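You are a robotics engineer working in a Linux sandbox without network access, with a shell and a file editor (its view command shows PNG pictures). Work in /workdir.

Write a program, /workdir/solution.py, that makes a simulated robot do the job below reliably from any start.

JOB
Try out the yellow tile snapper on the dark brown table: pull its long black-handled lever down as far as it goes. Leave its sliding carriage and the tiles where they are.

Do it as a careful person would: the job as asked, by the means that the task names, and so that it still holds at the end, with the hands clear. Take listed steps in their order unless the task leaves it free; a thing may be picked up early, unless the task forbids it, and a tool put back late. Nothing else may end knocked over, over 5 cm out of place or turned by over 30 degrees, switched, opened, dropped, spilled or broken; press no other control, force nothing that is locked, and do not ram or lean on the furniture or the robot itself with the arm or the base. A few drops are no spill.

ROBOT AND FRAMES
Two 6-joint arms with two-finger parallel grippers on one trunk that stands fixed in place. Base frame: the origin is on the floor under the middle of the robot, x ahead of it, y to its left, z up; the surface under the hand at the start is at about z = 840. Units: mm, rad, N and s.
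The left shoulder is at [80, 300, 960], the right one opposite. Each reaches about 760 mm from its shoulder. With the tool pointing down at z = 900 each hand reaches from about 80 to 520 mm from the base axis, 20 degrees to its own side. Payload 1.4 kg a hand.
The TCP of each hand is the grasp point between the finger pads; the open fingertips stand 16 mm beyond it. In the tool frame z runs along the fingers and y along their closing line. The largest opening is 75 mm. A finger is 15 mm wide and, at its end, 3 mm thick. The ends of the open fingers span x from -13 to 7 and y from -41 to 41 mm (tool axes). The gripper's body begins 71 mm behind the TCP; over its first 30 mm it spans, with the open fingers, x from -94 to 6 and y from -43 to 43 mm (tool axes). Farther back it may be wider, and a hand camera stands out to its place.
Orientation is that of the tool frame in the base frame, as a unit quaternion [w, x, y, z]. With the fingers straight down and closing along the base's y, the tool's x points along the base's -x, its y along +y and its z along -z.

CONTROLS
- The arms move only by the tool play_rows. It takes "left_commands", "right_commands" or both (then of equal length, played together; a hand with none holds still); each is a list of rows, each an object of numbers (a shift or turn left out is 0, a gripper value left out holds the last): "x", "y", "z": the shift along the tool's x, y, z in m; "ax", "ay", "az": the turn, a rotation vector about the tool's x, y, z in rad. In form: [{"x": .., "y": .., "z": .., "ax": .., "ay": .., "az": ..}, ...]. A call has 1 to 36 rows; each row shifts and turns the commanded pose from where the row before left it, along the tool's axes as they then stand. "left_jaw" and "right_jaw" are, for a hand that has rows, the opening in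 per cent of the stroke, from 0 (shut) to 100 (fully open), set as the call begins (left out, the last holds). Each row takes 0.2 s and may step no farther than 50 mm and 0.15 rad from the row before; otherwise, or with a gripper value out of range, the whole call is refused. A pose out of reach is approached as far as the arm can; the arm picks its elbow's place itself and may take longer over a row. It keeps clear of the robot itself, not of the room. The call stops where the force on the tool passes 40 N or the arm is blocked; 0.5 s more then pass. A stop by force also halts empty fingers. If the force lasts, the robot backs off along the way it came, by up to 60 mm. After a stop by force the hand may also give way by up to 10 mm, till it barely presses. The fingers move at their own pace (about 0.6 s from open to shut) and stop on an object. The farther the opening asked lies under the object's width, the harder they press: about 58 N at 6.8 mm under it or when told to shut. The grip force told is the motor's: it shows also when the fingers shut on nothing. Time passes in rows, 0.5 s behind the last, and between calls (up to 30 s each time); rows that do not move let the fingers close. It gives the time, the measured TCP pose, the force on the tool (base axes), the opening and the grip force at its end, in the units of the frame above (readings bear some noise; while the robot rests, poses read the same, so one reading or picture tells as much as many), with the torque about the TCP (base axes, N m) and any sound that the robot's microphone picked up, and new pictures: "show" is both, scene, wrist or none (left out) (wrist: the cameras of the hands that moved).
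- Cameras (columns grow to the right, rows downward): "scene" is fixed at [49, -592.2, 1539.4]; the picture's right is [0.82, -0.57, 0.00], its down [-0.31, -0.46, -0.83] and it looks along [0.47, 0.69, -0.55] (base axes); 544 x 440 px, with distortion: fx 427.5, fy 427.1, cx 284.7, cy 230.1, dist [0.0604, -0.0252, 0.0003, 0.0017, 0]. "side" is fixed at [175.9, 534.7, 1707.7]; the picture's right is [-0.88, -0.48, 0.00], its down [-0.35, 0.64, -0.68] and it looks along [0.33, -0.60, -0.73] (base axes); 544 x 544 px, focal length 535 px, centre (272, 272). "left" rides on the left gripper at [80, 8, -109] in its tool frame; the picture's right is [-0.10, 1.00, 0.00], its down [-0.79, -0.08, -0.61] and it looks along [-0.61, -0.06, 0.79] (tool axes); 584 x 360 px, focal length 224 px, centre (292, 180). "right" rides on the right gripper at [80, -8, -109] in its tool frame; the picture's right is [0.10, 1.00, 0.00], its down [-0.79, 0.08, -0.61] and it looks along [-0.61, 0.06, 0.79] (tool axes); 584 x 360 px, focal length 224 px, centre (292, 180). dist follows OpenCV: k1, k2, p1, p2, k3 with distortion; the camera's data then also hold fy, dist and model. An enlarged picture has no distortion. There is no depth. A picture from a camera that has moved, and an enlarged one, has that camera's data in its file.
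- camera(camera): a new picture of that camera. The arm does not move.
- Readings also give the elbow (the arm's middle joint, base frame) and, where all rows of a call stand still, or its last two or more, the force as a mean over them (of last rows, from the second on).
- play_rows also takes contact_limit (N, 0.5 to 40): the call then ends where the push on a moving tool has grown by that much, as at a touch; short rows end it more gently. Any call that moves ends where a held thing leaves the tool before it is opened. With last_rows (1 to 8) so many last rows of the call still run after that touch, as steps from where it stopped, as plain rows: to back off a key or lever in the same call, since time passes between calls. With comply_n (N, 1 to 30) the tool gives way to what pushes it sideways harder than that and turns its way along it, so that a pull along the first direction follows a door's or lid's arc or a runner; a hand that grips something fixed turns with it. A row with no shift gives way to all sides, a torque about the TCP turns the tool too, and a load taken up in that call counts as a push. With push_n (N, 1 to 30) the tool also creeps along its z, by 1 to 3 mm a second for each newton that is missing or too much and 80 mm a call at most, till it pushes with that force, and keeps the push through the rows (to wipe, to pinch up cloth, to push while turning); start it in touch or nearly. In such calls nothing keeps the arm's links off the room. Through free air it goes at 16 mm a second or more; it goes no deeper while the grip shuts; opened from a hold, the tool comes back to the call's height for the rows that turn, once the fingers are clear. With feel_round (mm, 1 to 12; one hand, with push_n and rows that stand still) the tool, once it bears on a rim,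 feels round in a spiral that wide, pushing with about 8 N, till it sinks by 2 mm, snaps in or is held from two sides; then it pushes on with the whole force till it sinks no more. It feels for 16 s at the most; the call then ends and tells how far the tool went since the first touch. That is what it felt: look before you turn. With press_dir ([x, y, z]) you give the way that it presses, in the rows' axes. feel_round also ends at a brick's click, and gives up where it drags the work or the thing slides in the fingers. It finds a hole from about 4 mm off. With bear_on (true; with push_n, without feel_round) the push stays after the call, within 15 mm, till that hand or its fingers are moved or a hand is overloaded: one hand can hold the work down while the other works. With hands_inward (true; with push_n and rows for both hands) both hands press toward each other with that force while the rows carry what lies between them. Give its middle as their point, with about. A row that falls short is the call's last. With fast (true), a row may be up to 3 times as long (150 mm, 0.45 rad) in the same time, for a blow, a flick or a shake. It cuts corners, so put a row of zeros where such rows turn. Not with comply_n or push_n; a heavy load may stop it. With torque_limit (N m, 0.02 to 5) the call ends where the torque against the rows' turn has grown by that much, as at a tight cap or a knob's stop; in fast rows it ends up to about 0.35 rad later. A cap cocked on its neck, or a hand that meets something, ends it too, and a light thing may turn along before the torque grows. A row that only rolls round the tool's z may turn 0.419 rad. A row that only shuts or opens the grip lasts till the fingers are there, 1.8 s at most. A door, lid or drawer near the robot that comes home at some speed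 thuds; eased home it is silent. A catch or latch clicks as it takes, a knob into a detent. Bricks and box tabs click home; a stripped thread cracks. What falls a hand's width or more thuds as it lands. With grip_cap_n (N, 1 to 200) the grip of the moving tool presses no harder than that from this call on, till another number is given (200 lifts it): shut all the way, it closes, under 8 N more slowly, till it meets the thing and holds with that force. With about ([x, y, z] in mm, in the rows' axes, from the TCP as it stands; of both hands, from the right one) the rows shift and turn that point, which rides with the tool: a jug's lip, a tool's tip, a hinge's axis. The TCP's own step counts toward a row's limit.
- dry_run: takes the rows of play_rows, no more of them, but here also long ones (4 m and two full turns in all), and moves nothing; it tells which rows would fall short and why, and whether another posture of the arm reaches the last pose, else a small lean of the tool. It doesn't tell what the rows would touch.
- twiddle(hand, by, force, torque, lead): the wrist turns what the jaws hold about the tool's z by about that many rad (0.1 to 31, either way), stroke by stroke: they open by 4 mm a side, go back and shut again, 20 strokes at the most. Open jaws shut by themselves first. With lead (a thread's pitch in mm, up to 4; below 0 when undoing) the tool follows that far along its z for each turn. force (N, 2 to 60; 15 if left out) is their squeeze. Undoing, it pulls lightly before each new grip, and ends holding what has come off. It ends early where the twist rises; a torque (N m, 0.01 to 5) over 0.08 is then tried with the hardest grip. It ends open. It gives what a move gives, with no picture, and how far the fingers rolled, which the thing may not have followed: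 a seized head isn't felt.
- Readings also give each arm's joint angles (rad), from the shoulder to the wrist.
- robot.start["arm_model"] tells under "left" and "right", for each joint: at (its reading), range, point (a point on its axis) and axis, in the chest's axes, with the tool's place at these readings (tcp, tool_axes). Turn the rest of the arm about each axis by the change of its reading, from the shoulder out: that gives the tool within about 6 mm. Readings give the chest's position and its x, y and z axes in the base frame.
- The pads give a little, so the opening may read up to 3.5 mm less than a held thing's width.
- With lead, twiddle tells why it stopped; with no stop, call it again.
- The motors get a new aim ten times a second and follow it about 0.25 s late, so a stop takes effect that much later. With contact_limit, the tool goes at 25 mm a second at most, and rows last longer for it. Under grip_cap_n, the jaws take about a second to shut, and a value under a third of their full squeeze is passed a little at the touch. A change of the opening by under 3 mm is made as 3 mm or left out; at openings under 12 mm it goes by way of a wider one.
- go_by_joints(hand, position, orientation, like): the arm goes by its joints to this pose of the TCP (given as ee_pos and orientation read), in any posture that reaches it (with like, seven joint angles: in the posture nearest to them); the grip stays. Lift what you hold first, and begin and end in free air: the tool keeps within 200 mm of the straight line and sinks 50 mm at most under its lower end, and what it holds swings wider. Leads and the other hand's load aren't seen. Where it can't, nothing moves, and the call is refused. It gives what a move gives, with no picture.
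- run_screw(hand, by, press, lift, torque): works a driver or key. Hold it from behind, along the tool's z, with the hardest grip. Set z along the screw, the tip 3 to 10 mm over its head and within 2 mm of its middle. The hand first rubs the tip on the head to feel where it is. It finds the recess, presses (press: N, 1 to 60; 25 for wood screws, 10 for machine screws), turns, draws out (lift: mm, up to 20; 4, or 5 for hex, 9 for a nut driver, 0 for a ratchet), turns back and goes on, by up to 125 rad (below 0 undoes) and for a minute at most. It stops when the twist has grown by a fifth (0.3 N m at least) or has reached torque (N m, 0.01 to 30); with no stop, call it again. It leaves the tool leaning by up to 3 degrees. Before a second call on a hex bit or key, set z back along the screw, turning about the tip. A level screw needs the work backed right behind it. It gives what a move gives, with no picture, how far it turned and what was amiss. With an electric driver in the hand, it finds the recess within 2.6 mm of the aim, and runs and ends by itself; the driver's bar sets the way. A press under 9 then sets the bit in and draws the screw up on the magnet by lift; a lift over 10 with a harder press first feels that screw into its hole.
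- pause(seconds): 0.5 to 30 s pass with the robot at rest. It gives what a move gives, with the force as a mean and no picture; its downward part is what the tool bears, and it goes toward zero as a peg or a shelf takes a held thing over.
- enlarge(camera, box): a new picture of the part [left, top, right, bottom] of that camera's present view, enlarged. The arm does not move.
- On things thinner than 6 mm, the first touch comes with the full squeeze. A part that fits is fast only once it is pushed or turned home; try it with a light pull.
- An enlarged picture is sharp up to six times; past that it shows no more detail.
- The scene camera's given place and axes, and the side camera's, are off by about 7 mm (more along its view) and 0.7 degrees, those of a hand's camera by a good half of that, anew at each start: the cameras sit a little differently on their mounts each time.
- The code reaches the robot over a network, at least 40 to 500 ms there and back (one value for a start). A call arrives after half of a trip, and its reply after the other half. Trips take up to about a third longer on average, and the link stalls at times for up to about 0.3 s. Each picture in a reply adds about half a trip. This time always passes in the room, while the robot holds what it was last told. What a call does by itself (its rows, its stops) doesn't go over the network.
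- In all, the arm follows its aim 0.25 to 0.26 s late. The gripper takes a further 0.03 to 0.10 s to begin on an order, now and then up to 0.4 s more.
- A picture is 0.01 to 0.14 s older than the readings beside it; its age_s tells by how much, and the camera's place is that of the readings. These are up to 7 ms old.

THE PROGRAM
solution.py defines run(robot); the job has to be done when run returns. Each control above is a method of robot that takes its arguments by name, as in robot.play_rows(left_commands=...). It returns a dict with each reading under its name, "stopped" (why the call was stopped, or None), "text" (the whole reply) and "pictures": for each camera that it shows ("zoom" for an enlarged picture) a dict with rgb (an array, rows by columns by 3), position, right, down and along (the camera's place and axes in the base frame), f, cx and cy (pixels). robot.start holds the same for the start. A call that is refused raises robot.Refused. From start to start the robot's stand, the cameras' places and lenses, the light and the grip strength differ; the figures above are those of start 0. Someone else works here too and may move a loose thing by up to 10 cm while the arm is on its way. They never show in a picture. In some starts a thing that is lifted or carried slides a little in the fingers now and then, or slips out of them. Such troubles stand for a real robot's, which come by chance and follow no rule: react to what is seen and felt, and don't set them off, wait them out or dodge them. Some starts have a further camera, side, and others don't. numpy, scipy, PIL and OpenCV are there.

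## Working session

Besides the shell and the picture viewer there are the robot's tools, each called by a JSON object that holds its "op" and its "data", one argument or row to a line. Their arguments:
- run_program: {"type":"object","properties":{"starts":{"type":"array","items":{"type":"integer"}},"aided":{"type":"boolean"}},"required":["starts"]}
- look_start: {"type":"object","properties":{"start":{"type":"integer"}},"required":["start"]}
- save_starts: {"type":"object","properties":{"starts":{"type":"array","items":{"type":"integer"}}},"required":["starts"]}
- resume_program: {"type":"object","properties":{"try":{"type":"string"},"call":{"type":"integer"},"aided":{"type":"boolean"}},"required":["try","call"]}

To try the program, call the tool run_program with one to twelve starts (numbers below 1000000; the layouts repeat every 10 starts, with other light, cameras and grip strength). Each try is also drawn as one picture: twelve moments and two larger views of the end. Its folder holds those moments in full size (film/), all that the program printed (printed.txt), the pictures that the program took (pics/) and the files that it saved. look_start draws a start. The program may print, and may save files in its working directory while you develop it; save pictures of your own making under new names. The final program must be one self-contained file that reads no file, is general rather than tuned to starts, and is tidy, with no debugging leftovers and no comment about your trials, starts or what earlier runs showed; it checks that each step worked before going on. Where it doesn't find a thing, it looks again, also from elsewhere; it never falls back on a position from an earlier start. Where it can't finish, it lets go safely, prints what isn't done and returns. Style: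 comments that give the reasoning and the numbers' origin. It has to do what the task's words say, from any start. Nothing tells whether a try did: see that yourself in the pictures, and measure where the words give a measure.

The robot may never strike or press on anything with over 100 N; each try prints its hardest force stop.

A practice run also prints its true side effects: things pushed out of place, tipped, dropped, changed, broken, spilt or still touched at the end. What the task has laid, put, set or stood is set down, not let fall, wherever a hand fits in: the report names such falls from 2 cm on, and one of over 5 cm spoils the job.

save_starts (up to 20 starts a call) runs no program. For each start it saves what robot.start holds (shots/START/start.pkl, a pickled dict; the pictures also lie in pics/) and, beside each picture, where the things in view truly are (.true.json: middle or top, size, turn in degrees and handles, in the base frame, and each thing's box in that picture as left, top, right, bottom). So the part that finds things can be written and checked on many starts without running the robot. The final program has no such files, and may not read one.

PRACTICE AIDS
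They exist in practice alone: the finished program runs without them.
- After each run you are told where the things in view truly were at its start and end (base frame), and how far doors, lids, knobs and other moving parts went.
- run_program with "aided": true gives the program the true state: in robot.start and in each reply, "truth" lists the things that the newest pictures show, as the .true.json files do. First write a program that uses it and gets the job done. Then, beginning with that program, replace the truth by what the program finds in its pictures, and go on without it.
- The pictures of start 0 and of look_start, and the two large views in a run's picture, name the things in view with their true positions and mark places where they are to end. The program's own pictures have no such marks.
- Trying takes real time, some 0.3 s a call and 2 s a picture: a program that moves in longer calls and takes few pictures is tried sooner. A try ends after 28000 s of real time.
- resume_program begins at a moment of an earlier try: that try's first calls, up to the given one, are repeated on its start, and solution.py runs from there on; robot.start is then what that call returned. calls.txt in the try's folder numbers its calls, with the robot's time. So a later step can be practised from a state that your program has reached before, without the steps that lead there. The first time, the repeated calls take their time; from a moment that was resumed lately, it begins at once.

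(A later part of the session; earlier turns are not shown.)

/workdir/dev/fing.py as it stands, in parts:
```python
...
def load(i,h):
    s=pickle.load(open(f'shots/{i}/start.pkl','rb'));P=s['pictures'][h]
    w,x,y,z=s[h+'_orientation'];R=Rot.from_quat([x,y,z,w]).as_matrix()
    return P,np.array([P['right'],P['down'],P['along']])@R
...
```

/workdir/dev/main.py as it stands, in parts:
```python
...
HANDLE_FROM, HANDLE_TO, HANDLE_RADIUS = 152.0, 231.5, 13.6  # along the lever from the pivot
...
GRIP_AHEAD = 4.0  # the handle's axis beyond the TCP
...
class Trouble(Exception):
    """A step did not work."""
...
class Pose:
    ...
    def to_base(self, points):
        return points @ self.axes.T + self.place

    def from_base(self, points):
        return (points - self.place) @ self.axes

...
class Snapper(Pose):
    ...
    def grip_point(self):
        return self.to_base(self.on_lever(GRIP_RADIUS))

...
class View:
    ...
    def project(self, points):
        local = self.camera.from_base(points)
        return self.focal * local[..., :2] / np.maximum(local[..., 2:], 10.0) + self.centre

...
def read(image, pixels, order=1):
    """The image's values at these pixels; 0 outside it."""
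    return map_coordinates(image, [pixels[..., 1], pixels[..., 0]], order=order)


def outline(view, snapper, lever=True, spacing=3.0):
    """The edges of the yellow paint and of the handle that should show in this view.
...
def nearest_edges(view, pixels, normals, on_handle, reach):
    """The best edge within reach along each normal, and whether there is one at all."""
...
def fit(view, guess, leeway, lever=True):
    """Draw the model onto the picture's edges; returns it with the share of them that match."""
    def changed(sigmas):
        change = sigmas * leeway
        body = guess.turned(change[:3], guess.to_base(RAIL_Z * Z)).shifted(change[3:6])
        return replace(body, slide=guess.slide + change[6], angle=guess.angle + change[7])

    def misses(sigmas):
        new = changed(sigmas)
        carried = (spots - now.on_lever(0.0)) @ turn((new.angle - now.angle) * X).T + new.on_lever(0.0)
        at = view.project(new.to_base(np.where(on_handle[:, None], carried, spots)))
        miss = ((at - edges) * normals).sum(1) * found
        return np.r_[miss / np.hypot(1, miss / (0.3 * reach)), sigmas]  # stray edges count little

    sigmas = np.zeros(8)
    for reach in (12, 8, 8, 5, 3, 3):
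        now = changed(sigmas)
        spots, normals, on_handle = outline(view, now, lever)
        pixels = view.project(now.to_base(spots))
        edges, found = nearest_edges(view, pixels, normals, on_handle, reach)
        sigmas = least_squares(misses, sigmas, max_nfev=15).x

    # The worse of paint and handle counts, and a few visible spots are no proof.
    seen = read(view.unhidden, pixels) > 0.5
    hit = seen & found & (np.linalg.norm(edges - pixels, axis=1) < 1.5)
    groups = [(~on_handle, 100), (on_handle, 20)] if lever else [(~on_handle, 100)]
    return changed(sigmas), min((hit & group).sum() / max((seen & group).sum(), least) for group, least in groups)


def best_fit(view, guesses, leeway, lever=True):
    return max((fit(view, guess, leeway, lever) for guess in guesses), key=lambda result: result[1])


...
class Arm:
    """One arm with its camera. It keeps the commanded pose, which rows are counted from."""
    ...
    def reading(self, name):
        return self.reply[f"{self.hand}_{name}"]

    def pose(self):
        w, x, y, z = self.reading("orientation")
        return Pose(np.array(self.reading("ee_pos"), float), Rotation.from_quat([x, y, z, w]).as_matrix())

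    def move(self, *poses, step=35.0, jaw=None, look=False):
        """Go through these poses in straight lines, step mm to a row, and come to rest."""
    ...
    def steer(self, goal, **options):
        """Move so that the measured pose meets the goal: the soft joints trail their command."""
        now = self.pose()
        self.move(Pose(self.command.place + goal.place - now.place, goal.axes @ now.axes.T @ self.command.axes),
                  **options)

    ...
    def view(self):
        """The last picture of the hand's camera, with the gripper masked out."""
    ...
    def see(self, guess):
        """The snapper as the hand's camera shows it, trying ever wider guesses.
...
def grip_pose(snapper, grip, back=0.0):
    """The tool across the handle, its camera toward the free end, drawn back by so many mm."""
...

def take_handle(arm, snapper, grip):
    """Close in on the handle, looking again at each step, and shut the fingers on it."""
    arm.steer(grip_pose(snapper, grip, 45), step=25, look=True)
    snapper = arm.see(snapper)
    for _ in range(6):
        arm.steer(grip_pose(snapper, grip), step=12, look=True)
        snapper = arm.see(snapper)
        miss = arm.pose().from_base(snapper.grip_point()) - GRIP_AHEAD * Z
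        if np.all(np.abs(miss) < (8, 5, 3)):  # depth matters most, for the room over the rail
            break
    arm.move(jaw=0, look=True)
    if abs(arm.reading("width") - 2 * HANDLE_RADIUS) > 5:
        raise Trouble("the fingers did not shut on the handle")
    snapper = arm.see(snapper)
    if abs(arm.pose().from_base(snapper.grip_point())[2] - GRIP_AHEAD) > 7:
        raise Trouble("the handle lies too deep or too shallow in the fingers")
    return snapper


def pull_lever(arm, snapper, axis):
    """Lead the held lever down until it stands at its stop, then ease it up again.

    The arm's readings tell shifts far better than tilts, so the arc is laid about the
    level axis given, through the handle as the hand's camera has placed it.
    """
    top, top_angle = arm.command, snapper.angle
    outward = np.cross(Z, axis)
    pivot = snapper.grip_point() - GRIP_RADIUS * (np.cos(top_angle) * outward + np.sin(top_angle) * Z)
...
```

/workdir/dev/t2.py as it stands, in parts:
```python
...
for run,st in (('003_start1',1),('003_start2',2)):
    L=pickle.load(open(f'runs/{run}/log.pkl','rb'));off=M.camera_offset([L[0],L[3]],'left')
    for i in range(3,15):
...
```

```bash
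cd /workdir && cat dev/wrap.py; cat dev/util.py; cat dev/mont.py; ls runs; ls runs/006_start0; cat runs/006_start1/printed.txt
```

```text
# ---- development wrapper
import pickle as _pickle, time as _time
_run = run
_LOG = []
np.set_printoptions(precision=1, suppress=True, linewidth=200)
class _Rec:
    def __init__(s, r): s.r = r; s.start = r.start; s.Refused = r.Refused; _LOG.append(('start', {}, r.start))
    def __getattr__(s, n):
        def f(**k):
            o = getattr(s.r, n)(**k); _LOG.append((n, k, o))
            if o['stopped']: print('STOP', o['stopped'])
            return o
        return f
_see = Arm.see
_fit = fit
_Q = []
def fit(*a, **k):
    o = _fit(*a, **k); _Q.append(round(float(o[1]), 2)); return o
def _see2(self, guess, *a, **k):
    del _Q[:]
    T = {t['name'][8:]: t['now'] for t in self.reply.get('truth', []) if 'snapper' in t['name']}
    _LOG.append(('see', dict(hand=self.hand, guess=vars(guess)), None))
    try: s = _see(self, guess, *a, **k)
    except Trouble: print('  see FAILED', _Q); raise
    p = self.pose()
    print(f"  t{self.reply['time']:.0f} q{_Q} ang {30-s.angle/DEGREE:.2f} sl {s.slide:.1f} {list(T.values())} h{p.from_base(s.grip_point())} w{self.reading('width')} F{self.reading('ft_force')} lag{p.place-self.command.place}{rotvec_of(p.axes@self.command.axes.T)/DEGREE} tilt{rotvec_of(s.axes)/DEGREE}")
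    return s
Arm.see = _see2
_cg = choose_grip
def choose_grip(arms, s):
    t = _time.process_time(); a, g = _cg(arms, s); print('  grip', a.hand, g[1:] / DEGREE, s.grip_point(), rotvec_of(s.axes) / DEGREE, 'shift', a.camera_shift, f'{_time.process_time()-t:.1f}s'); return a, g
_search = search
def search(v, h):
    s, q = _search(v, h); print('  search', h, round(q, 2), s.grip_point(), rotvec_of(s.axes) / DEGREE, round(s.slide)); return s, q
def run(robot):
    try: _run(_Rec(robot))
    finally: _pickle.dump(_LOG, open('log.pkl', 'wb'))
import sys,pickle,json,glob,numpy as np,cv2
np.set_printoptions(precision=2,suppress=True,linewidth=200)
def pivot_of(start):
    return np.array([[618,-130,935],[668,-130,935],[668,-80,935.]][(start%10)%3])
def draw(M,view,sn,k=1.3,lever=True):
    im=np.clip(view.rgb[:,:,::-1]*(0.55+0.45*view.open[...,None]),0,255).astype(np.uint8)
    im=cv2.resize(im,None,fx=k,fy=k,interpolation=cv2.INTER_CUBIC)
    s,n,h=M.outline(view,sn,lever)
    for u,nn,hh in zip(view.project(sn.to_base(s)),n,h):
        a=(u+.5)*k-.5
        cv2.circle(im,tuple(int(round(x)) for x in a),1,(0,255,0) if hh else (255,0,255),-1)
    return im
def sheet(ims,cols,out='dev/c.jpg'):
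    H=max(i.shape[0] for i in ims);W=max(i.shape[1] for i in ims)
    ims=[cv2.copyMakeBorder(i,0,H-i.shape[0],0,W-i.shape[1],0) for i in ims]
    while len(ims)%cols: ims.append(np.zeros_like(ims[0]))
    cv2.imwrite(out,np.vstack([np.hstack(ims[i:i+cols]) for i in range(0,len(ims),cols)]),[1,88])
import sys,cv2,numpy as np
out,cols,k=sys.argv[1],int(sys.argv[2]),float(sys.argv[3])
ims=[cv2.resize(cv2.imread(f),None,fx=k,fy=k,interpolation=cv2.INTER_CUBIC if k>1 else cv2.INTER_AREA) for f in sys.argv[4:]]
H=max(i.shape[0] for i in ims);W=max(i.shape[1] for i in ims)
ims=[cv2.copyMakeBorder(i,0,H-i.shape[0],0,W-i.shape[1],0) for i in ims]
for i,f in zip(ims,sys.argv[4:]): cv2.putText(i,f.replace('runs/','').replace('pics/',''),(3,12),0,0.4,(0,0,255),1)
while len(ims)%cols: ims.append(np.zeros_like(ims[0]))
cv2.imwrite(out,np.vstack([np.hstack(ims[i:i+cols]) for i in range(0,len(ims),cols)]))
002_start2
003_start1
003_start2
006_start0
006_start1
006_start2
calls.txt
film
film.png
log.pkl
pics
printed.txt
solution.py
  search False 0.45 [ 679.9   56.5 1037.1] [ 0.3 -0.2  0.2] -33
  search False 0.52 [ 674.9   52.4 1041.1] [ 0.  -0.3  0.2] -30
  grip left [30. 25.] [ 674.9   52.4 1041.1] [ 0.  -0.3  0.2] shift None 0.1s
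  t8 q[0.93] ang -0.00 sl -31.4 [-0.0, 0.0] h[ -7.1  -7.9 150.6] w75.0 F[4.5, -3.1, 2.5] lag[ 0.7  1.9 -4.8][0.3 0.4 0.6] tilt[ 2.3  2.3 -0.1]
  grip left [30. 25.] [ 673.9   52.4 1023.5] [ 2.3  2.3 -0.1] shift [-6. -1.  2.] 0.2s
  t11 q[0.85] ang -0.19 sl -30.3 [-0.0, 0.0] h[ 2.9  2.  53.3] w75.0 F[-5.6, 2.3, -1.1] lag[-2.4  1.3  0. ][ 0.2 -0.2  0.1] tilt[ 2.2  2.1 -0. ]
  t13 q[0.16, 0.23, 0.68, 0.64, 0.25] ang -0.43 sl -29.8 [-0.0, 0.0] h[ -4.1 -20.4  15.6] w75.0 F[4.1, -2.6, 1.9] lag[-2.1 -1.5  0.3][0.1 0.2 0. ] tilt[ 4.   5.2 -0. ]
  t16 q[0.59, 0.14, 0.8, 0.35, 0.79] ang -0.21 sl -30.2 [-0.0, 0.0] h[ 4.6 16.2 -3.1] w75.0 F[-5.4, 2.4, -1.4] lag[-0.4 -3.1  8.8][-0.9 -0.8 -0.1] tilt[ 2.2  2.2 -0.1]
  t18 q[0.77, 0.77, 0.77, 0.77, 0.17] ang -0.35 sl -29.8 [-0.0, 0.0] h[ 1.4  3.5 -1. ] w75.0 F[-0.4, -0.8, 0.6] lag[-1.8 -1.6  2.7][-0.5 -0.1 -0.1] tilt[ 2.1  2.  -0.1]
  t21 q[0.81] ang -0.41 sl -29.6 [-0.0, 0.0] h[ 2.7 10.4 -3.2] w75.0 F[1.9, -1.6, -0.4] lag[-0.7 -1.6 -8.5][ 0.4  1.3 -0.2] tilt[ 2.1  2.  -0.1]
  t22 q[0.76, 0.76, 0.44, 0.76, 0.19] ang -0.34 sl -29.9 [-0.0, 0.0] h[-2.1 -0.3  5.6] w75.0 F[3.9, -2.9, -0.2] lag[-1.5 -0.  -6.7][ 0.3  0.8 -0. ] tilt[ 2.1  2.  -0.1]
  t26 q[0.75, 0.75, 0.75, 0.15, 0.2] ang -0.16 sl -30.6 [0.0, -0.0] h[-4.5 -0.3  9.3] w27.5 F[-0.2, -0.3, 0.7] lag[-2.7  1.9 -4.5][0.6 0.9 0.2] tilt[ 2.   2.2 -0.1]
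  t29 q[0.77, 0.77, 0.77, 0.31, 0.17] ang 6.95 sl -30.7 [7.1, 0.0] h[-4.7 -0.1  9.3] w27.5 F[-10.8, 4.5, 0.2] lag[-1.8  0.   8.7][ 0.9 -1.5  0.6] tilt[ 0.9  0.9 -0.2]
  t32 q[0.88] ang 11.73 sl -30.4 [11.9, 0.0] h[-4.5 -0.1  8.8] w27.5 F[1.2, -1.9, 3.8] lag[-5.3 -2.3  6. ][ 2.9  0.3 -0.5] tilt[ 1.9  2.3 -0. ]
  t35 q[0.81] ang 16.87 sl -30.6 [17.1, 0.0] h[-3.9  0.   8.9] w27.5 F[-3.9, -0.2, 5.7] lag[-5.4 -2.8 12.7][ 1.7  0.2 -0.2] tilt[1.8 2.2 0.1]
  t37 q[0.78, 0.78, 0.77, 0.16, 0.78] ang 19.83 sl -30.7 [20.0, 0.0] h[-4.2  0.1  9.1] w27.5 F[-3.4, 0.2, 6.4] lag[-5.5 -2.7 15. ][0.5 0.1 0.1] tilt[1.9 2.2 0. ]
  t39 q[0.69, 0.69, 0.69, 0.22, 0.69] ang 21.80 sl -30.8 [22.0, 0.0] h[-4.4 -0.2  8.9] w27.5 F[-3.2, -0.5, 7.1] lag[-5.2 -2.7 18.3][ 0.1 -0.1  0.3] tilt[1.9 2.2 0. ]
  t42 q[0.73, 0.73, 0.73, 0.19, 0.73] ang 21.84 sl -30.9 [22.0, 0.1] h[-4.5 -0.3  8.8] w27.5 F[-8.5, 0.3, 9.4] lag[-4.7 -4.4 28.5][-0.  -0.6  0.1] tilt[1.9 2.3 0. ]
  t53 q[0.84] ang 1.00 sl -34.3 [-0.0, 0.1] h[ -6.3 -16.7 146.7] w75.0 F[5.4, -2.9, 1.7] lag[ 4.3 -1.  -3.8][ 0.2  0.1 -0.2] tilt[ 2.2  3.1 -0.3]
The lever went down by 21.8 degrees to its stop.
The carriage is 2.9 mm from where it was.
```

```bash
cd /workdir && sed -n 318,358p dev/main.py
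```

```text
    scores = np.zeros((len(yaws), len(xs), len(ys)))
    for score, yaw in zip(scores, yaws):
        across, along = np.abs(grid(near, near) @ turn(yaw * Z)[:2, :2]).T.reshape(2, len(near), -1)
        base = (across < BASE[0]) & (along < BASE[1])
        mat = (across < MAT[0]) & (along < MAT[1])
        ends, posts = base & (along > MAT[1]), base & (across < POST[0]) & (along > POST[1])
        around = (across < BASE[0] + 35) & (along < BASE[1] + 35) & ~base
        for image, area, weight in ((low, ends, 1), (high, posts, 0.7), (dark, mat, 0.7),
                                    (low, mat, -1), (low, around, -1)):
            score += weight * cv2.filter2D(image, -1, area / area.sum(), borderType=cv2.BORDER_CONSTANT)
    for _ in range(count):
        k, i, j = np.unravel_index(scores.argmax(), scores.shape)
        yield Snapper(np.array([xs[i], ys[j], TABLE_Z]), turn(yaws[k] * Z))
        scores[max(k - 1, 0):k + 2, max(i - 4, 0):i + 5, max(j - 4, 0):j + 5] = -np.inf


def with_lever(view, body):
    """The body with its lever the way round and the carriage where the picture shows them."""
    def evidence(snapper):
        spots, normals, on_handle = outline(view, snapper)
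        if on_handle.sum() < 10:
            return -np.inf
        rim = contrast(view, view.project(snapper.to_base(spots)), normals, on_handle, 2.0)[on_handle]
        core, rod = (view.project(snapper.to_base(snapper.on_lever(np.linspace(a + 5, b - 5, 15))))
                     for a, b in ((HANDLE_FROM, HANDLE_TO), (55, HANDLE_FROM)))
        black = ramp(read(view.light, core), 0.45, 0.3) * read(view.unhidden, core)
        steel = ramp(read(view.light, rod), 0.3, 0.45)
        return np.clip(rim / 0.15, -1, 1).mean() + black.mean() + 0.5 * steel.mean()

    return max((replace(body, axes=body.axes @ turn(yaw * Z), slide=slide)
                for yaw in (0, np.pi) for slide in np.arange(-190.0, 60.0, 4.0)), key=evidence)


def aimed(view, snapper, lever=True):
    """Guesses that make up for a hand's camera pointing up to 14 degrees amiss, best first."""
    eye, axes = view.camera.place, view.camera.axes
    pans = grid(*[np.arange(-14, 14.1) * DEGREE] * 2) @ axes.T[:2]
    options = []
    for roll in np.arange(-9, 9.1, 3) * DEGREE:
        rolled = snapper.turned(roll * axes[:, 2], eye)
        spots, normals, on_handle = outline(view, rolled, lever, spacing=7.0)
```

View /workdir/runs/006_start1/film.png

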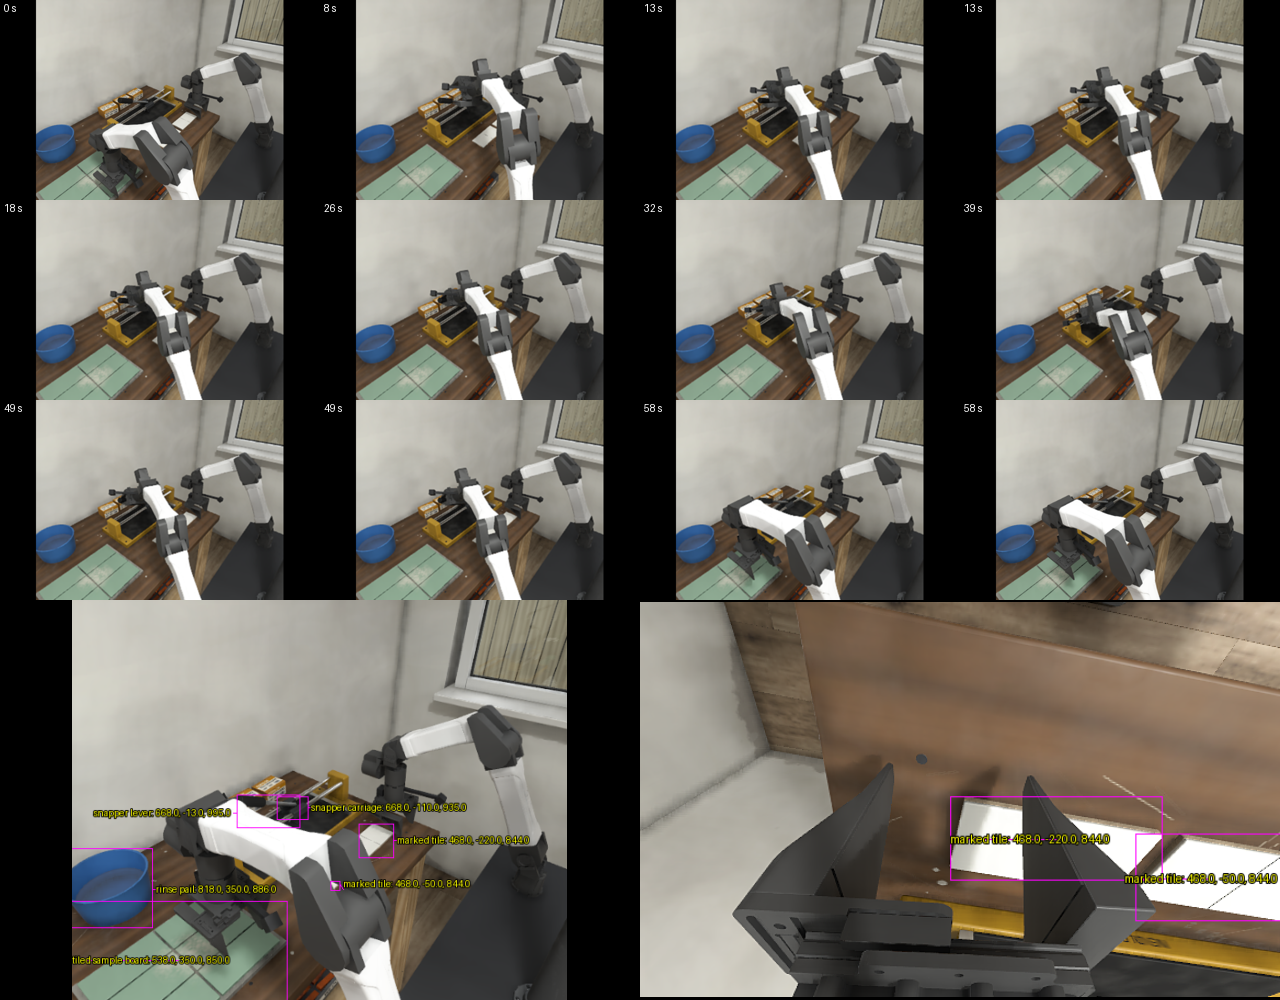

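```bash
cd /workdir && cat > dev/util.py <<'EOF'
import sys,pickle,json,glob,numpy as np,cv2
np.set_printoptions(precision=2,suppress=True,linewidth=200)
def pivot_of(start):
    return np.array([[618,-130,935],[668,-130,935],[668,-80,935.]][(start%10)%3])
def draw(M,view,rgb,sn,k=1.5,lever=True,text='',gamma=0.6):
    im=(255*(rgb[:,:,::-1]/255.)**gamma*(0.55+0.45*view.unhidden[...,None])).astype(np.uint8)
    im=cv2.resize(im,None,fx=k,fy=k,interpolation=cv2.INTER_CUBIC)
    s,n,h=M.outline(view,sn,lever)
    px=view.project(sn.to_base(s))
    edges,found=M.nearest_edges(view,px,n,h,3)
    seen=M.read(view.unhidden,px)>0.5
    hit=seen&found&(np.linalg.norm(edges-px,axis=1)<1.5)
    for u,hh,se,hi in zip(px,h,seen,hit):
        a=(u+.5)*k-.5
        cv2.circle(im,tuple(int(round(x)) for x in a),1,(0,255,0) if hi else (0,0,255) if se else (255,128,0),-1)
    cv2.putText(im,text+f' paint {(hit&~h).sum()}/{(seen&~h).sum()} handle {(hit&h).sum()}/{(seen&h).sum()}',(3,14),0,0.5,(255,0,255),1)
    return im
def sheet(ims,cols,out='dev/c.jpg'):
    H=max(i.shape[0] for i in ims);W=max(i.shape[1] for i in ims)
    ims=[cv2.copyMakeBorder(i,0,H-i.shape[0],0,W-i.shape[1],0) for i in ims]
    while len(ims)%cols: ims.append(np.zeros_like(ims[0]))
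    cv2.imwrite(out,np.vstack([np.hstack(ims[i:i+cols]) for i in range(0,len(ims),cols)]),[1,88])
class Fake:
    def __init__(s,start): s.start=start
def looks(M,folder):
    """yield (arm, guess, reply) for each look of a logged run"""
    log=pickle.load(open(folder+'/log.pkl','rb'))
    arms={}
    reply=log[0][2]
    for n,k,o in log:
        if n=='see':
            a=arms.setdefault(k['hand'],None) or M.Arm(Fake(log[0][2]),k['hand'])
            arms[k['hand']]=a
            a.reply=reply
            yield a,M.Snapper(**k['guess']),reply
        elif o is not None: reply=o
EOF
cat > dev/ov.py <<'EOF'
import sys; sys.path.insert(0,'dev')
from util import *
import main as M
folder=sys.argv[1]; idx=[int(x) for x in sys.argv[2:]]
ims=[]
for i,(a,g,r) in enumerate(looks(M,folder)):
    if i==0: a.view()
    if i not in idx: continue
    try: s=a.see(g); t=''
    except M.Trouble: s=g; t='FAILED (guess) '
    ims.append(draw(M,a.view(),r['pictures'][a.hand]['rgb'],s,k=1.4,text=f'{i} {t}{30-s.angle/M.DEGREE:.1f}'))
sheet(ims,2)
EOF
python dev/ov.py runs/006_start1 2 3 6 7 12 14
```

```text
(no output)
```

View /workdir/dev/c.jpg

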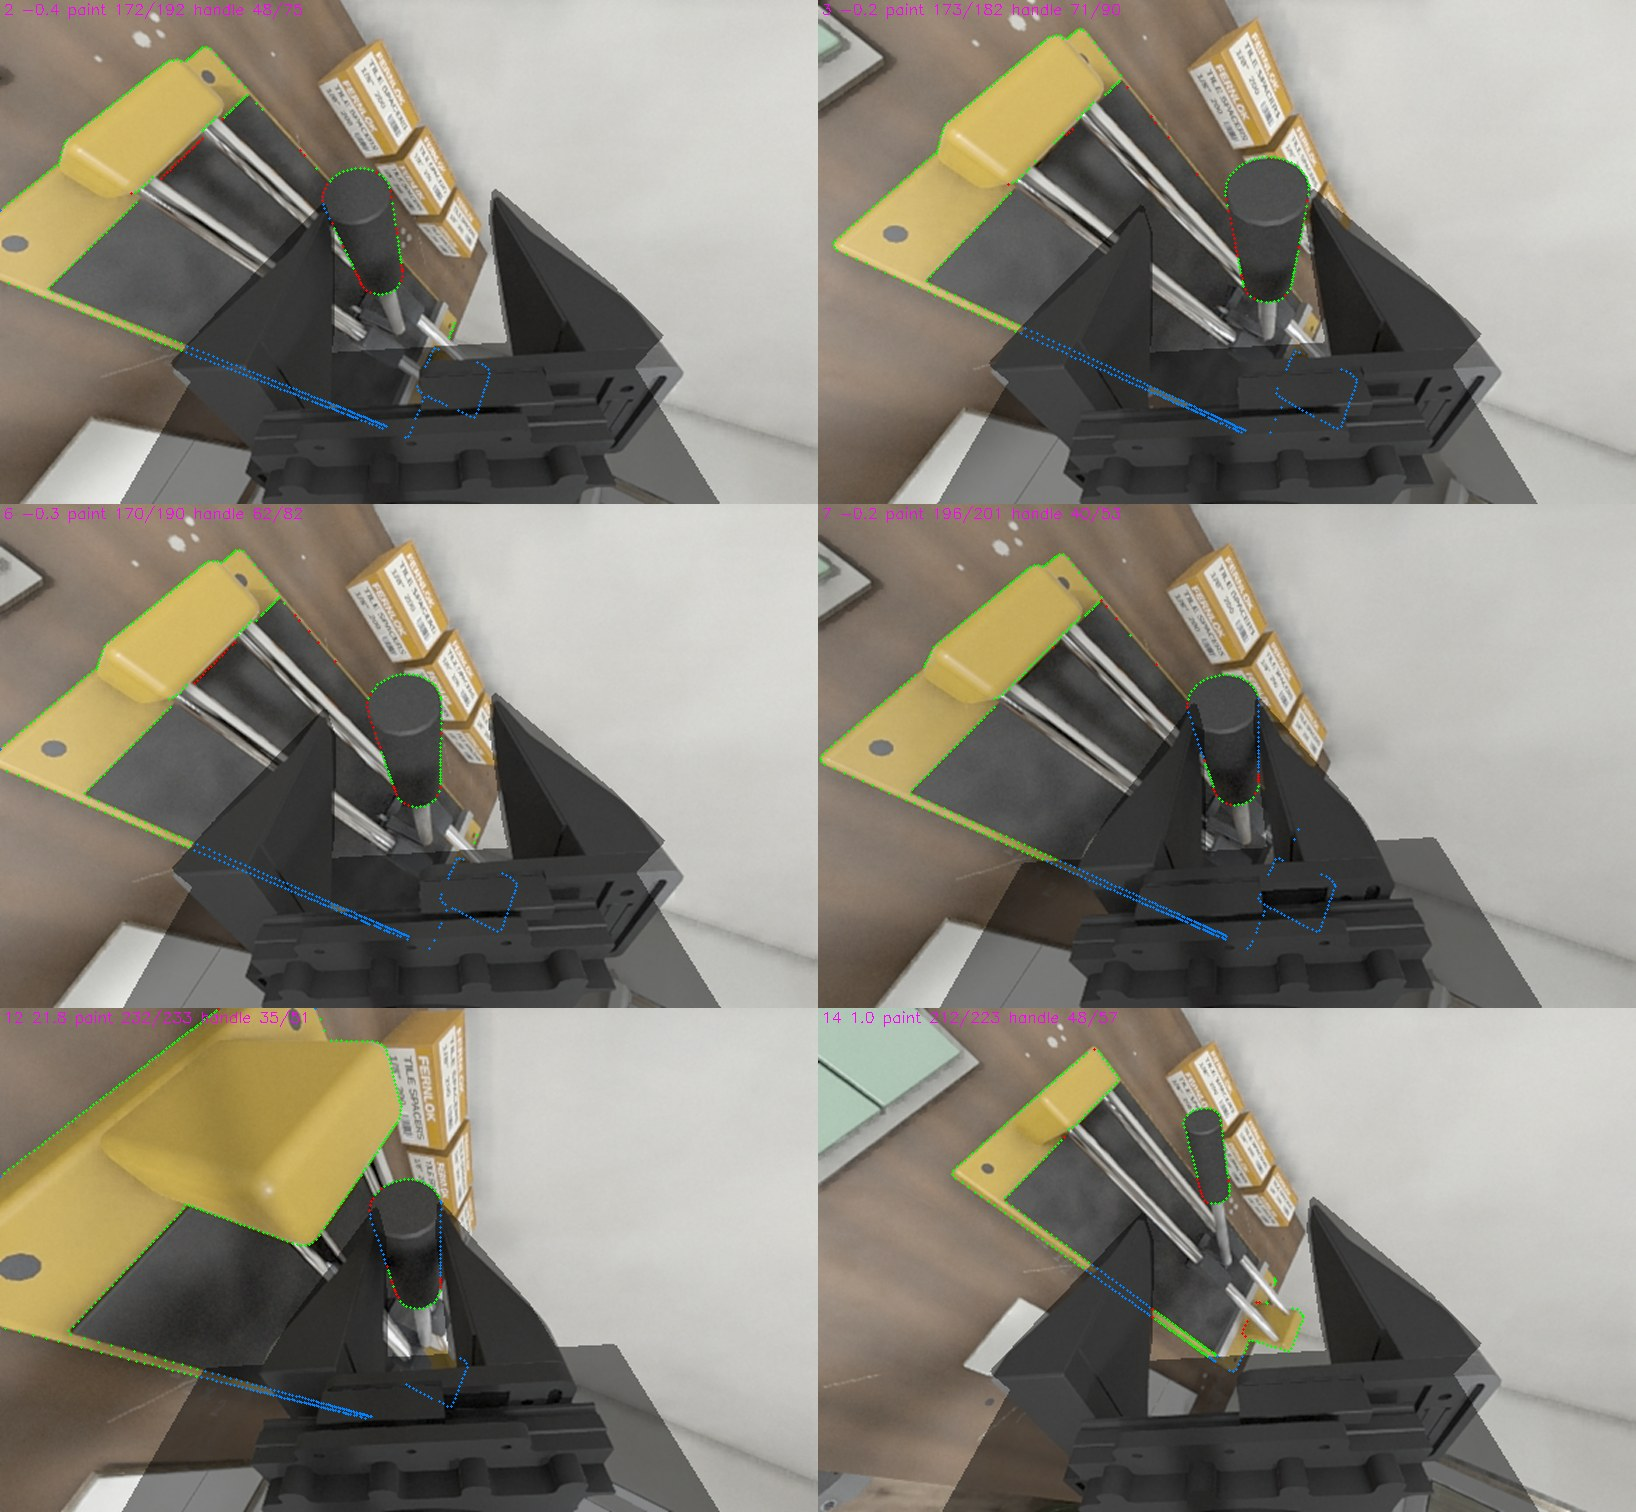

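```bash
cd /workdir && cp dev/main.py dev/main_v1.py && python - <<'EOF'
s=open('dev/main.py').read()
old=s[s.index("    # The worse of paint and handle counts"):s.index("def best_fit")]
new='''    # The black handle has no edge against the black mat, so such spots count neither way.
    # Of paint and handle the worse counts, and a few visible spots are no proof.
    seen = (read(view.unhidden, pixels) > 0.5) & ~(on_handle & ~found & (read(view.light, pixels) < 0.45))
    hit = seen & found & (np.linalg.norm(edges - pixels, axis=1) < 1.5)
    groups = [(~on_handle, 100), (on_handle, 20)] if lever else [(~on_handle, 100)]
    return changed(sigmas), min((hit & group).sum() / max((seen & group).sum(), least) for group, least in groups)


'''
s=s.replace(old,new)
old=s[s.index("def take_handle"):s.index("def pull_lever")]
new='''def holds_handle(arm):
    return abs(arm.reading("width") - 2 * HANDLE_RADIUS) < 5  # the pads give by up to 3.5 mm


def take_handle(arm, snapper, grip):
    """Close in on the handle, looking again at each step, and shut the fingers on it.

    The steps shrink so as not to overshoot: turning back lets the joints' play and friction
    throw the hand about. Sideways the shutting fingers centre it, but the depth has to be right.
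    """
    def miss():
        return np.abs(arm.pose().from_base(snapper.grip_point()) - GRIP_AHEAD * Z)

    for back in [50, 15] + [0] * 10:
        arm.steer(grip_pose(snapper, grip, back), step=12 + back / 4, look=True)
        snapper = arm.see(snapper)
        if np.all(miss() < (10, 9, 3.5)):
            arm.move(jaw=0, look=True)
            snapper = arm.see(snapper)
            if holds_handle(arm) and miss()[2] < 6:
                return snapper
            arm.move(jaw=100)
    raise Trouble("the fingers got no good hold of the handle")


'''
s=s.replace(old,new)
s=s.replace('''            if abs(arm.reading("width") - 2 * HANDLE_RADIUS) > 5:
                raise Trouble("the handle slipped''','''            if not holds_handle(arm):
                raise Trouble("the handle slipped''')
open('dev/main.py','w').write(s)
EOF
cat dev/main.py dev/wrap.py > solution.py; python dev/ov.py runs/006_start1 2 3 6 7 12 14; cat > dev/q.py <<'EOF'
import sys; sys.path.insert(0,'dev')
from util import *
import main as M
f0=M.fit; Q=[]
def f(*a,**k):
    o=f0(*a,**k); Q.append((round(float(o[1]),2),o[0])); return o
M.fit=f
for folder in sys.argv[1:]:
    print(folder)
    for i,(a,g,r) in enumerate(looks(M,folder)):
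        del Q[:]
        try: s=a.see(g)
        except M.Trouble: s=g; print('FAIL',end=' ')
        print(i,[(q,round(float(np.linalg.norm(o.grip_point()-s.grip_point())),1),round((o.angle-s.angle)/M.DEGREE,1)) for q,o in Q])
EOF
python dev/q.py runs/006_start*
```

```text
runs/006_start0
0 [(0.93, 0.0, np.float64(0.0))]
1 [(0.88, 0.0, np.float64(0.0))]
2 [(0.88, 0.0, np.float64(0.0))]
3 [(0.96, 0.0, np.float64(0.0))]
4 [(0.98, 0.0, np.float64(0.0))]
5 [(0.85, 0.0, np.float64(0.0))]
6 [(0.95, 0.0, np.float64(0.0))]
7 [(0.92, 0.0, np.float64(0.0))]
8 [(0.93, 0.0, np.float64(0.0))]
9 [(0.91, 0.0, np.float64(0.0))]
runs/006_start1
0 [(0.93, 0.0, np.float64(0.0))]
1 [(0.93, 0.0, np.float64(0.0))]
2 [(0.33, 29.2, np.float64(9.7)), (0.31, 9.4, np.float64(2.6)), (0.89, 0.0, np.float64(0.0))]
3 [(0.59, 53.7, np.float64(-14.4)), (0.52, 20.4, np.float64(-5.7)), (0.89, 0.0, np.float64(0.0))]
4 [(0.89, 0.0, np.float64(0.0))]
5 [(0.86, 0.0, np.float64(0.0))]
6 [(0.9, 0.0, np.float64(0.0))]
7 [(0.89, 0.0, np.float64(0.0))]
8 [(0.91, 0.0, np.float64(0.0))]
9 [(0.94, 0.0, np.float64(0.0))]
10 [(0.95, 0.0, np.float64(0.0))]
11 [(0.89, 0.0, np.float64(0.0))]
12 [(0.88, 0.0, np.float64(0.0))]
13 [(0.95, 0.0, np.float64(0.0))]
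14 [(0.87, 0.0, np.float64(0.0))]
runs/006_start2
0 [(0.49, 41.4, np.float64(-12.3)), (0.98, 0.0, np.float64(0.0)), (0.98, 0.1, np.float64(-0.0))]
1 [(0.9, 0.0, np.float64(0.0))]
2 [(0.94, 0.0, np.float64(0.0))]
3 [(0.88, 0.0, np.float64(0.0))]
4 [(0.89, 0.0, np.float64(0.0))]
5 [(0.95, 0.0, np.float64(0.0))]
6 [(0.96, 0.0, np.float64(0.0))]
7 [(0.91, 0.0, np.float64(0.0))]
8 [(0.91, 0.0, np.float64(0.0))]
9 [(0.95, 0.0, np.float64(0.0))]
```

{"op": "run_program", "data": {
  "starts": [3,4,5,6,7,8,9,10,11,12,13,14],
  "aided": true
}}

```text
start 3: the program ran to its end; ended at 52 s after 16 calls; force stops 0; side effects: none; picture: runs/007_start3/film.png
truly, at the start (base frame, mm): snapper lever middle [618.0, -12.0, 995.0], turned to -0.0 degrees (shut 0.0, open 22.0); marked tile middle [418.0, -220.0, 844.0], turned -90.0 degrees; tiled sample board middle [488.0, 350.0, 850.0], turned -90.0 degrees; marked tile middle [418.0, -50.0, 844.0], turned -90.0 degrees; snapper carriage middle [618.0, -110.0, 935.0], slid to 0.0 (shut 0.0, open 150.0); rinse pail middle [768.0, 350.0, 886.0], turned -90.0 degrees; mixing pail middle [428.0, 720.0, 906.0], turned -90.0 degrees; water beaker middle [758.0, 530.0, 916.0], turned -90.0 degrees; tile spacer box middle [828.0, -210.0, 866.0], turned -85.0 degrees
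truly, at the end (base frame, mm): snapper lever middle [618.0, -13.0, 995.0], turned to -0.0 degrees (shut 0.0, open 22.0); marked tile middle [418.0, -220.0, 844.0], turned -90.0 degrees; tiled sample board middle [488.0, 350.0, 850.0], turned -90.0 degrees; marked tile middle [418.0, -50.0, 844.0], turned -90.0 degrees; snapper carriage middle [618.0, -110.0, 935.0], slid to 0.2 (shut 0.0, open 150.0); rinse pail middle [768.0, 350.0, 886.0], turned -90.0 degrees; mixing pail middle [428.0, 720.0, 906.0], turned -90.0 degrees; water beaker middle [758.0, 530.0, 916.0], turned -90.0 degrees; tile spacer box middle [828.0, -210.0, 866.0], turned -85.0 degrees
truly, parts that move: snapper lever turns from 0 (shut) to 22 (open) degrees: -0 at the start, -0 to 22 on the way, -0 at the end; snapper carriage slides from 0 (shut) to 150 (open) mm: 0 at the start, 0 to 0.2 on the way, 0.2 at the end
  search False 0.69 [ 612.2   45.2 1028.5] [ 0.4  0.3 -0.2] -31
  search False 0.72 [ 617.7   53.4 1028.7] [0.  0.4 0.4] -31
  grip left [33. 15.] [ 617.7   53.4 1028.7] [0.  0.4 0.4] shift None 0.0s
  t9 q[0.96] ang -0.31 sl -29.8 [-0.0, 0.0] h[  2.8  10.2 137.9] w74.9 F[4.1, -5.1, 2.0] lag[ 1.7  0.  -5.6][0.4 0.3 0.7] tilt[-1.   0.1  1.4]
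  grip left [33. 15.] [ 620.2   53.3 1034.5] [-1.   0.1  1.4] shift [ 1. -3.  3.] 0.0s
  t12 q[0.9] ang -0.30 sl -29.9 [-0.0, 0.0] h[-1.5 -2.2 63.2] w74.9 F[-5.4, 3.4, -2.0] lag[-3.4  1.5  1.9][0.4 0.2 0.3] tilt[-1.1  0.2  1.5]
  t14 q[0.94] ang -0.26 sl -30.1 [-0.0, 0.0] h[ 1.1 -2.3 18.7] w74.9 F[-4.7, 4.3, -2.2] lag[-2.4 -1.   3.3][-0.1 -0.3  0.2] tilt[-1.2  0.3  1.5]
  t15 q[0.91] ang -0.30 sl -29.9 [-0.0, 0.0] h[-0.1  1.4  3.9] w74.9 F[-5.2, 3.7, -2.1] lag[-3.3 -0.3  2.7][-0.  -0.4  0.3] tilt[-1.2  0.3  1.6]
  t18 q[0.93] ang -0.16 sl -30.4 [-0.0, -0.0] h[0.1 0.5 4.2] w27.5 F[-5.5, 2.5, 0.7] lag[-2.4 -1.1  3. ][-0.1 -0.5  0.1] tilt[-1.2  0.4  1.6]
  t20 q[1.0] ang 6.65 sl -30.6 [6.8, -0.0] h[-0.   0.1  4.4] w27.5 F[2.5, -4.5, 4.3] lag[-2.  -2.6  7.1][ 1.  -0.6  0.2] tilt[-1.4  0.6  1.6]
  t23 q[0.87] ang 13.16 sl -30.6 [13.3, 0.0] h[-0.1  0.2  4.6] w27.5 F[2.2, -4.4, 4.9] lag[-2.  -3.9 11.8][ 1.1 -0.9  0.1] tilt[-1.5  0.9  1.5]
  t25 q[0.86] ang 18.29 sl -30.6 [18.4, 0.0] h[0.1 0.4 4.5] w27.5 F[-2.0, -2.0, 4.0] lag[-2.  -3.7 15.2][ 0.7 -1.3  0.2] tilt[-1.3  1.1  1.5]
  t27 q[0.78, 0.78, 0.78, 0.39, 0.31] ang 20.39 sl -30.8 [20.6, 0.0] h[-0.   0.3  4.4] w27.5 F[-0.8, -3.6, 5.5] lag[-1.9 -3.9 18.1][ 0.4 -1.5  0.1] tilt[-1.4  1.1  1.4]
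  t31 q[0.79, 0.79, 0.79, 0.57, 0.27] ang 21.32 sl -30.9 [21.5, 0.0] h[-0.2  0.2  4.4] w27.5 F[-3.5, -1.4, 8.2] lag[-2.  -4.8 25.2][ 0.3 -1.8  0.2] tilt[-1.4  1.2  1.5]
  t34 q[0.86] ang 21.90 sl -31.0 [22.0, 0.0] h[-0.3  0.2  4.4] w27.5 F[-6.0, -1.2, 8.3] lag[-1.5 -6.2 33.3][-0.3 -2.8  0.2] tilt[-1.4  1.3  1.4]
  t36 q[0.82] ang 21.88 sl -31.1 [22.0, 0.0] h[-0.2 -0.1  4.1] w27.5 F[-9.8, 0.7, 11.2] lag[-0.8 -7.7 43.4][-0.4 -3.7  0.2] tilt[-1.4  1.3  1.3]
  t47 q[0.94] ang -0.30 sl -30.5 [-0.0, 0.2] h[  3.8   2.3 135.2] w74.9 F[3.3, -2.3, 1.0] lag[ 1.7 -3.3 -5.1][ 0.1  0.2 -0.3] tilt[-1.2  0.2  1.2]
The lever went down by 22.2 degrees to its stop.
The carriage is 0.7 mm from where it was.

start 4: the program ran to its end; ended at 51 s after 15 calls; force stops 0; side effects: none; picture: runs/007_start4/film.png
truly, at the start (base frame, mm): snapper lever middle [668.0, -12.0, 995.0], turned to -0.0 degrees (shut 0.0, open 22.0); marked tile middle [468.0, -220.0, 844.0], turned -90.0 degrees; tiled sample board middle [538.0, 350.0, 850.0], turned -90.0 degrees; marked tile middle [468.0, -50.0, 844.0], turned -90.0 degrees; snapper carriage middle [668.0, -110.0, 935.0], slid to 0.0 (shut 0.0, open 150.0); rinse pail middle [818.0, 350.0, 886.0], turned -90.0 degrees; mixing pail middle [478.0, 720.0, 906.0], turned -90.0 degrees
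truly, at the end (base frame, mm): snapper lever middle [668.0, -13.0, 995.0], turned to -0.0 degrees (shut 0.0, open 22.0); marked tile middle [468.0, -220.0, 844.0], turned -90.0 degrees; tiled sample board middle [538.0, 350.0, 850.0], turned -90.0 degrees; marked tile middle [468.0, -50.0, 844.0], turned -90.0 degrees; snapper carriage middle [668.0, -110.0, 935.0], slid to 0.2 (shut 0.0, open 150.0); mixing pail middle [478.0, 720.0, 906.0], turned -90.0 degrees; rinse pail middle [818.0, 350.0, 886.0], turned -90.0 degrees
truly, parts that move: snapper lever turns from 0 (shut) to 22 (open) degrees: -0 at the start, -0 to 22 on the way, -0 at the end; snapper carriage slides from 0 (shut) to 150 (open) mm: 0 at the start, 0 to 0.2 on the way, 0.2 at the end
  search False 0.76 [ 668.4   48.2 1034.3] [-0.2 -0.  -0.1] -30
  search False 0.39 [ 674.4   47.6 1039.3] [-0.1  0.2 -0.3] -32
  grip left [30. 15.] [ 668.4   48.2 1034.3] [-0.2 -0.  -0.1] shift None 0.2s
  t9 q[0.96] ang 0.03 sl -31.8 [-0.0, 0.0] h[  5.   15.2 135.3] w74.9 F[4.6, -4.8, 1.6] lag[ 1.  -0.5 -6.8][0.6 0.3 0.4] tilt[ 1.  -1.   0.4]
  grip left [30. 25.] [ 670.5   47.1 1044.8] [ 1.  -1.   0.4] shift [ 2.  0. -2.] 0.2s
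  t12 q[0.92] ang -0.30 sl -30.3 [-0.0, 0.0] h[-0.4 -6.  61.8] w74.9 F[-5.9, 4.0, -2.4] lag[-4.2  0.3  0.8][ 0.1 -0.2  0.4] tilt[ 0.9 -1.5  0.7]
  t14 q[0.94] ang -0.42 sl -29.7 [-0.0, 0.0] h[-1.5 -1.3 20.4] w74.9 F[-7.2, 3.7, -2.8] lag[-4.4  0.   2.4][-0.1 -0.2  0.2] tilt[ 1.1 -1.5  0.8]
  t16 q[0.85] ang -0.43 sl -29.5 [-0.0, 0.0] h[-0.1 -3.5  2. ] w74.9 F[-7.3, 4.0, -4.3] lag[-2.1 -1.8  3.9][-0.4 -0.5 -0.2] tilt[ 1.1 -1.5  0.8]
  t19 q[0.81] ang -0.26 sl -30.6 [-0.0, 0.1] h[-0.5 -0.9  3.1] w27.6 F[-6.3, 2.6, -1.2] lag[-3.3 -0.7  2. ][0.  0.1 0. ] tilt[ 1.1 -1.4  0.8]
  t22 q[0.94] ang 6.52 sl -30.9 [6.7, 0.1] h[-0.9 -0.8  3. ] w27.6 F[3.4, -4.2, 4.3] lag[-2.8 -2.7  5.5][ 1.1 -0.  -0.1] tilt[ 0.7 -1.3  0.7]
  t25 q[0.82] ang 13.47 sl -31.0 [13.6, 0.1] h[-0.6 -1.2  2.8] w27.6 F[-1.3, -1.2, 2.7] lag[-2.3 -3.9  9.4][ 1.  -0.1 -0.1] tilt[ 1.  -1.3  1. ]
  t27 q[0.89] ang 19.30 sl -31.0 [19.5, 0.1] h[-0.5 -0.7  2.8] w27.6 F[1.8, -1.8, 4.8] lag[-2.3 -3.   9.5][ 0.1 -0.4 -0.2] tilt[ 1.  -1.3  1.2]
  t30 q[0.88] ang 21.32 sl -31.0 [21.5, 0.1] h[-1.2 -1.   3.2] w27.6 F[-2.8, -0.6, 4.4] lag[-2.  -3.2 12.9][ 0.6 -0.3 -0.2] tilt[ 1.  -1.2  1.1]
  t32 q[0.88] ang 21.84 sl -31.2 [22.0, 0.1] h[-0.8 -0.9  3.5] w27.6 F[-2.5, -0.5, 6.8] lag[-2.2 -4.3 21.4][ 0.1 -0.6 -0.2] tilt[ 1.  -1.2  1.1]
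  t34 q[0.83] ang 21.80 sl -31.0 [22.0, 0.2] h[-0.8 -1.   2.9] w27.6 F[-6.0, 0.2, 9.2] lag[-1.9 -5.9 31.4][-0.2 -1.6 -0.2] tilt[ 1.1 -1.1  1.1]
  t45 q[0.87] ang 0.29 sl -33.3 [-0.0, 0.2] h[  3.4   0.3 137.9] w74.9 F[3.8, -3.4, 1.6] lag[ 3.4 -2.8 -2.8][ 0.1  0.3 -0.5] tilt[ 0.8 -0.9  0.5]
The lever went down by 21.8 degrees to its stop.
The carriage is 1.5 mm from where it was.

start 5: the program ran to its end; ended at 44 s after 15 calls; force stops 0; side effects: none; picture: runs/007_start5/film.png
truly, at the start (base frame, mm): snapper lever middle [668.0, 38.0, 995.0], turned to -0.0 degrees (shut 0.0, open 22.0); marked tile middle [468.0, -170.0, 844.0], turned -90.0 degrees; tiled sample board middle [538.0, 400.0, 850.0], turned -90.0 degrees; marked tile middle [468.0, 0.0, 844.0], turned -90.0 degrees; snapper carriage middle [668.0, -60.0, 935.0], slid to 0.0 (shut 0.0, open 150.0); rinse pail middle [818.0, 400.0, 886.0], turned -90.0 degrees
truly, at the end (base frame, mm): snapper lever middle [668.0, 37.0, 995.0], turned to -0.0 degrees (shut 0.0, open 22.0); marked tile middle [468.0, -170.0, 844.0], turned -90.0 degrees; tiled sample board middle [538.0, 400.0, 850.0], turned -90.0 degrees; marked tile middle [468.0, 0.0, 844.0], turned -90.0 degrees; snapper carriage middle [668.0, -60.0, 935.0], slid to 0.3 (shut 0.0, open 150.0); rinse pail middle [818.0, 400.0, 886.0], turned -90.0 degrees
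truly, parts that move: snapper lever turns from 0 (shut) to 22 (open) degrees: -0 at the start, -0 to 22 on the way, -0 at the end; snapper carriage slides from 0 (shut) to 150 (open) mm: 0 at the start, 0 to 0.3 on the way, 0.3 at the end
  search False 0.87 [ 673.4   97.3 1039.3] [-0.1  0.4  0. ] -32
  search False 0.91 [ 661.    97.9 1034.3] [-0.2  0.3 -0.2] -31
  grip left [33. 15.] [ 661.    97.9 1034.3] [-0.2  0.3 -0.2] shift None 0.0s
  t8 q[0.96] ang -0.35 sl -29.9 [-0.0, 0.0] h[ -1.4  14.3 144.8] w75.0 F[3.7, -3.1, 1.0] lag[ 1.8  2.7 -3.6][0.5 0.5 0.8] tilt[ 1.2  0.5 -1.2]
  grip left [33. 15.] [ 670.3   95.8 1038.9] [ 1.2  0.5 -1.2] shift [-6.  4. -5.] 0.0s
  t11 q[0.89] ang -0.31 sl -29.9 [-0.0, 0.0] h[ 4.1 -2.9 62.7] w75.0 F[-6.1, 3.3, -1.9] lag[-3.4  1.7  3.1][0.1 0.2 0.3] tilt[ 1.2  0.4 -0.9]
  t13 q[0.93] ang -0.29 sl -29.9 [-0.0, 0.0] h[ 1.5 -2.3 19.6] w75.0 F[-7.3, 3.3, -2.1] lag[-3.  -0.8  4.4][-0.1 -0.4  0.1] tilt[ 1.3  0.6 -0.9]
  t14 q[0.9] ang -0.38 sl -29.6 [-0.0, 0.0] h[-0.8 -2.   3.8] w75.0 F[-8.1, 3.8, -2.5] lag[-2.2 -0.7  6.4][-0.1 -0.6  0.2] tilt[ 1.3  0.5 -0.9]
  t16 q[0.93] ang -0.19 sl -30.2 [0.1, 0.2] h[-0.7  0.1  3.6] w27.4 F[-0.5, -0.8, 0.8] lag[-2.8 -0.6  4.1][-0.   0.   0.2] tilt[ 1.3  0.6 -0.9]
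  t19 q[0.98] ang 6.69 sl -30.3 [7.1, 0.2] h[-0.2 -0.   3.3] w27.4 F[0.2, -2.2, 3.1] lag[-2.3 -1.9  7.1][ 0.8 -0.   0.2] tilt[ 1.1  0.5 -1.1]
  t21 q[0.94] ang 14.07 sl -30.9 [14.3, 0.2] h[-0.3  0.1  4.1] w27.4 F[1.2, -3.3, 3.5] lag[-2.6 -2.5 10. ][ 0.8 -0.2  0.2] tilt[ 1.   0.4 -1.2]
  t23 q[0.97] ang 19.30 sl -31.0 [19.5, 0.2] h[-0.9  0.1  4.4] w27.4 F[0.2, -1.5, 5.2] lag[-2.2 -1.7 11.3][ 0.4 -0.2  0.3] tilt[ 1.3  0.5 -1.2]
  t25 q[0.95] ang 21.52 sl -31.1 [21.7, 0.2] h[-0.9  0.2  4.2] w27.4 F[-1.4, -1.2, 5.2] lag[-2.3 -1.8 13.7][ 0.6 -0.2  0.4] tilt[ 1.2  0.4 -1.2]
  t27 q[0.95] ang 21.82 sl -31.1 [22.0, 0.2] h[-1.   0.2  4.1] w27.4 F[-0.8, -2.3, 7.3] lag[-2.4 -3.  23. ][ 0.2 -0.9  0.3] tilt[ 1.3  0.5 -1.2]
  t29 q[0.93] ang 21.84 sl -31.2 [22.0, 0.2] h[-0.8 -0.1  3.9] w27.6 F[-7.5, 0.0, 9.0] lag[-2.  -4.8 33. ][ 0.2 -2.   0.1] tilt[ 1.3  0.5 -1.2]
  t39 q[0.9] ang -0.40 sl -30.2 [-0.0, 0.3] h[  0.4  -1.9 134.9] w75.0 F[4.4, -3.0, 2.0] lag[ 3.6 -3.6 -0.8][-0.1 -0.  -0.4] tilt[ 1.1  0.4 -1.1]
The lever went down by 22.2 degrees to its stop.
The carriage is 0.3 mm from where it was.

start 6: the program ran to its end; ended at 46 s after 14 calls; force stops 0; side effects: none; picture: runs/007_start6/film.png
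truly, at the start (base frame, mm): snapper lever middle [618.0, -12.0, 995.0], turned to -0.0 degrees (shut 0.0, open 22.0); marked tile middle [418.0, -220.0, 844.0], turned -90.0 degrees; tiled sample board middle [488.0, 350.0, 850.0], turned -90.0 degrees; marked tile middle [418.0, -50.0, 844.0], turned -90.0 degrees; snapper carriage middle [618.0, -110.0, 935.0], slid to 0.0 (shut 0.0, open 150.0); rinse pail middle [768.0, 350.0, 886.0], turned -90.0 degrees; mixing pail middle [428.0, 720.0, 906.0], turned -90.0 degrees; water beaker middle [758.0, 530.0, 916.0], turned -90.0 degrees; tile spacer box middle [828.0, -210.0, 866.0], turned -85.0 degrees; grout powder tub middle [658.0, 670.0, 891.0], turned -90.0 degrees
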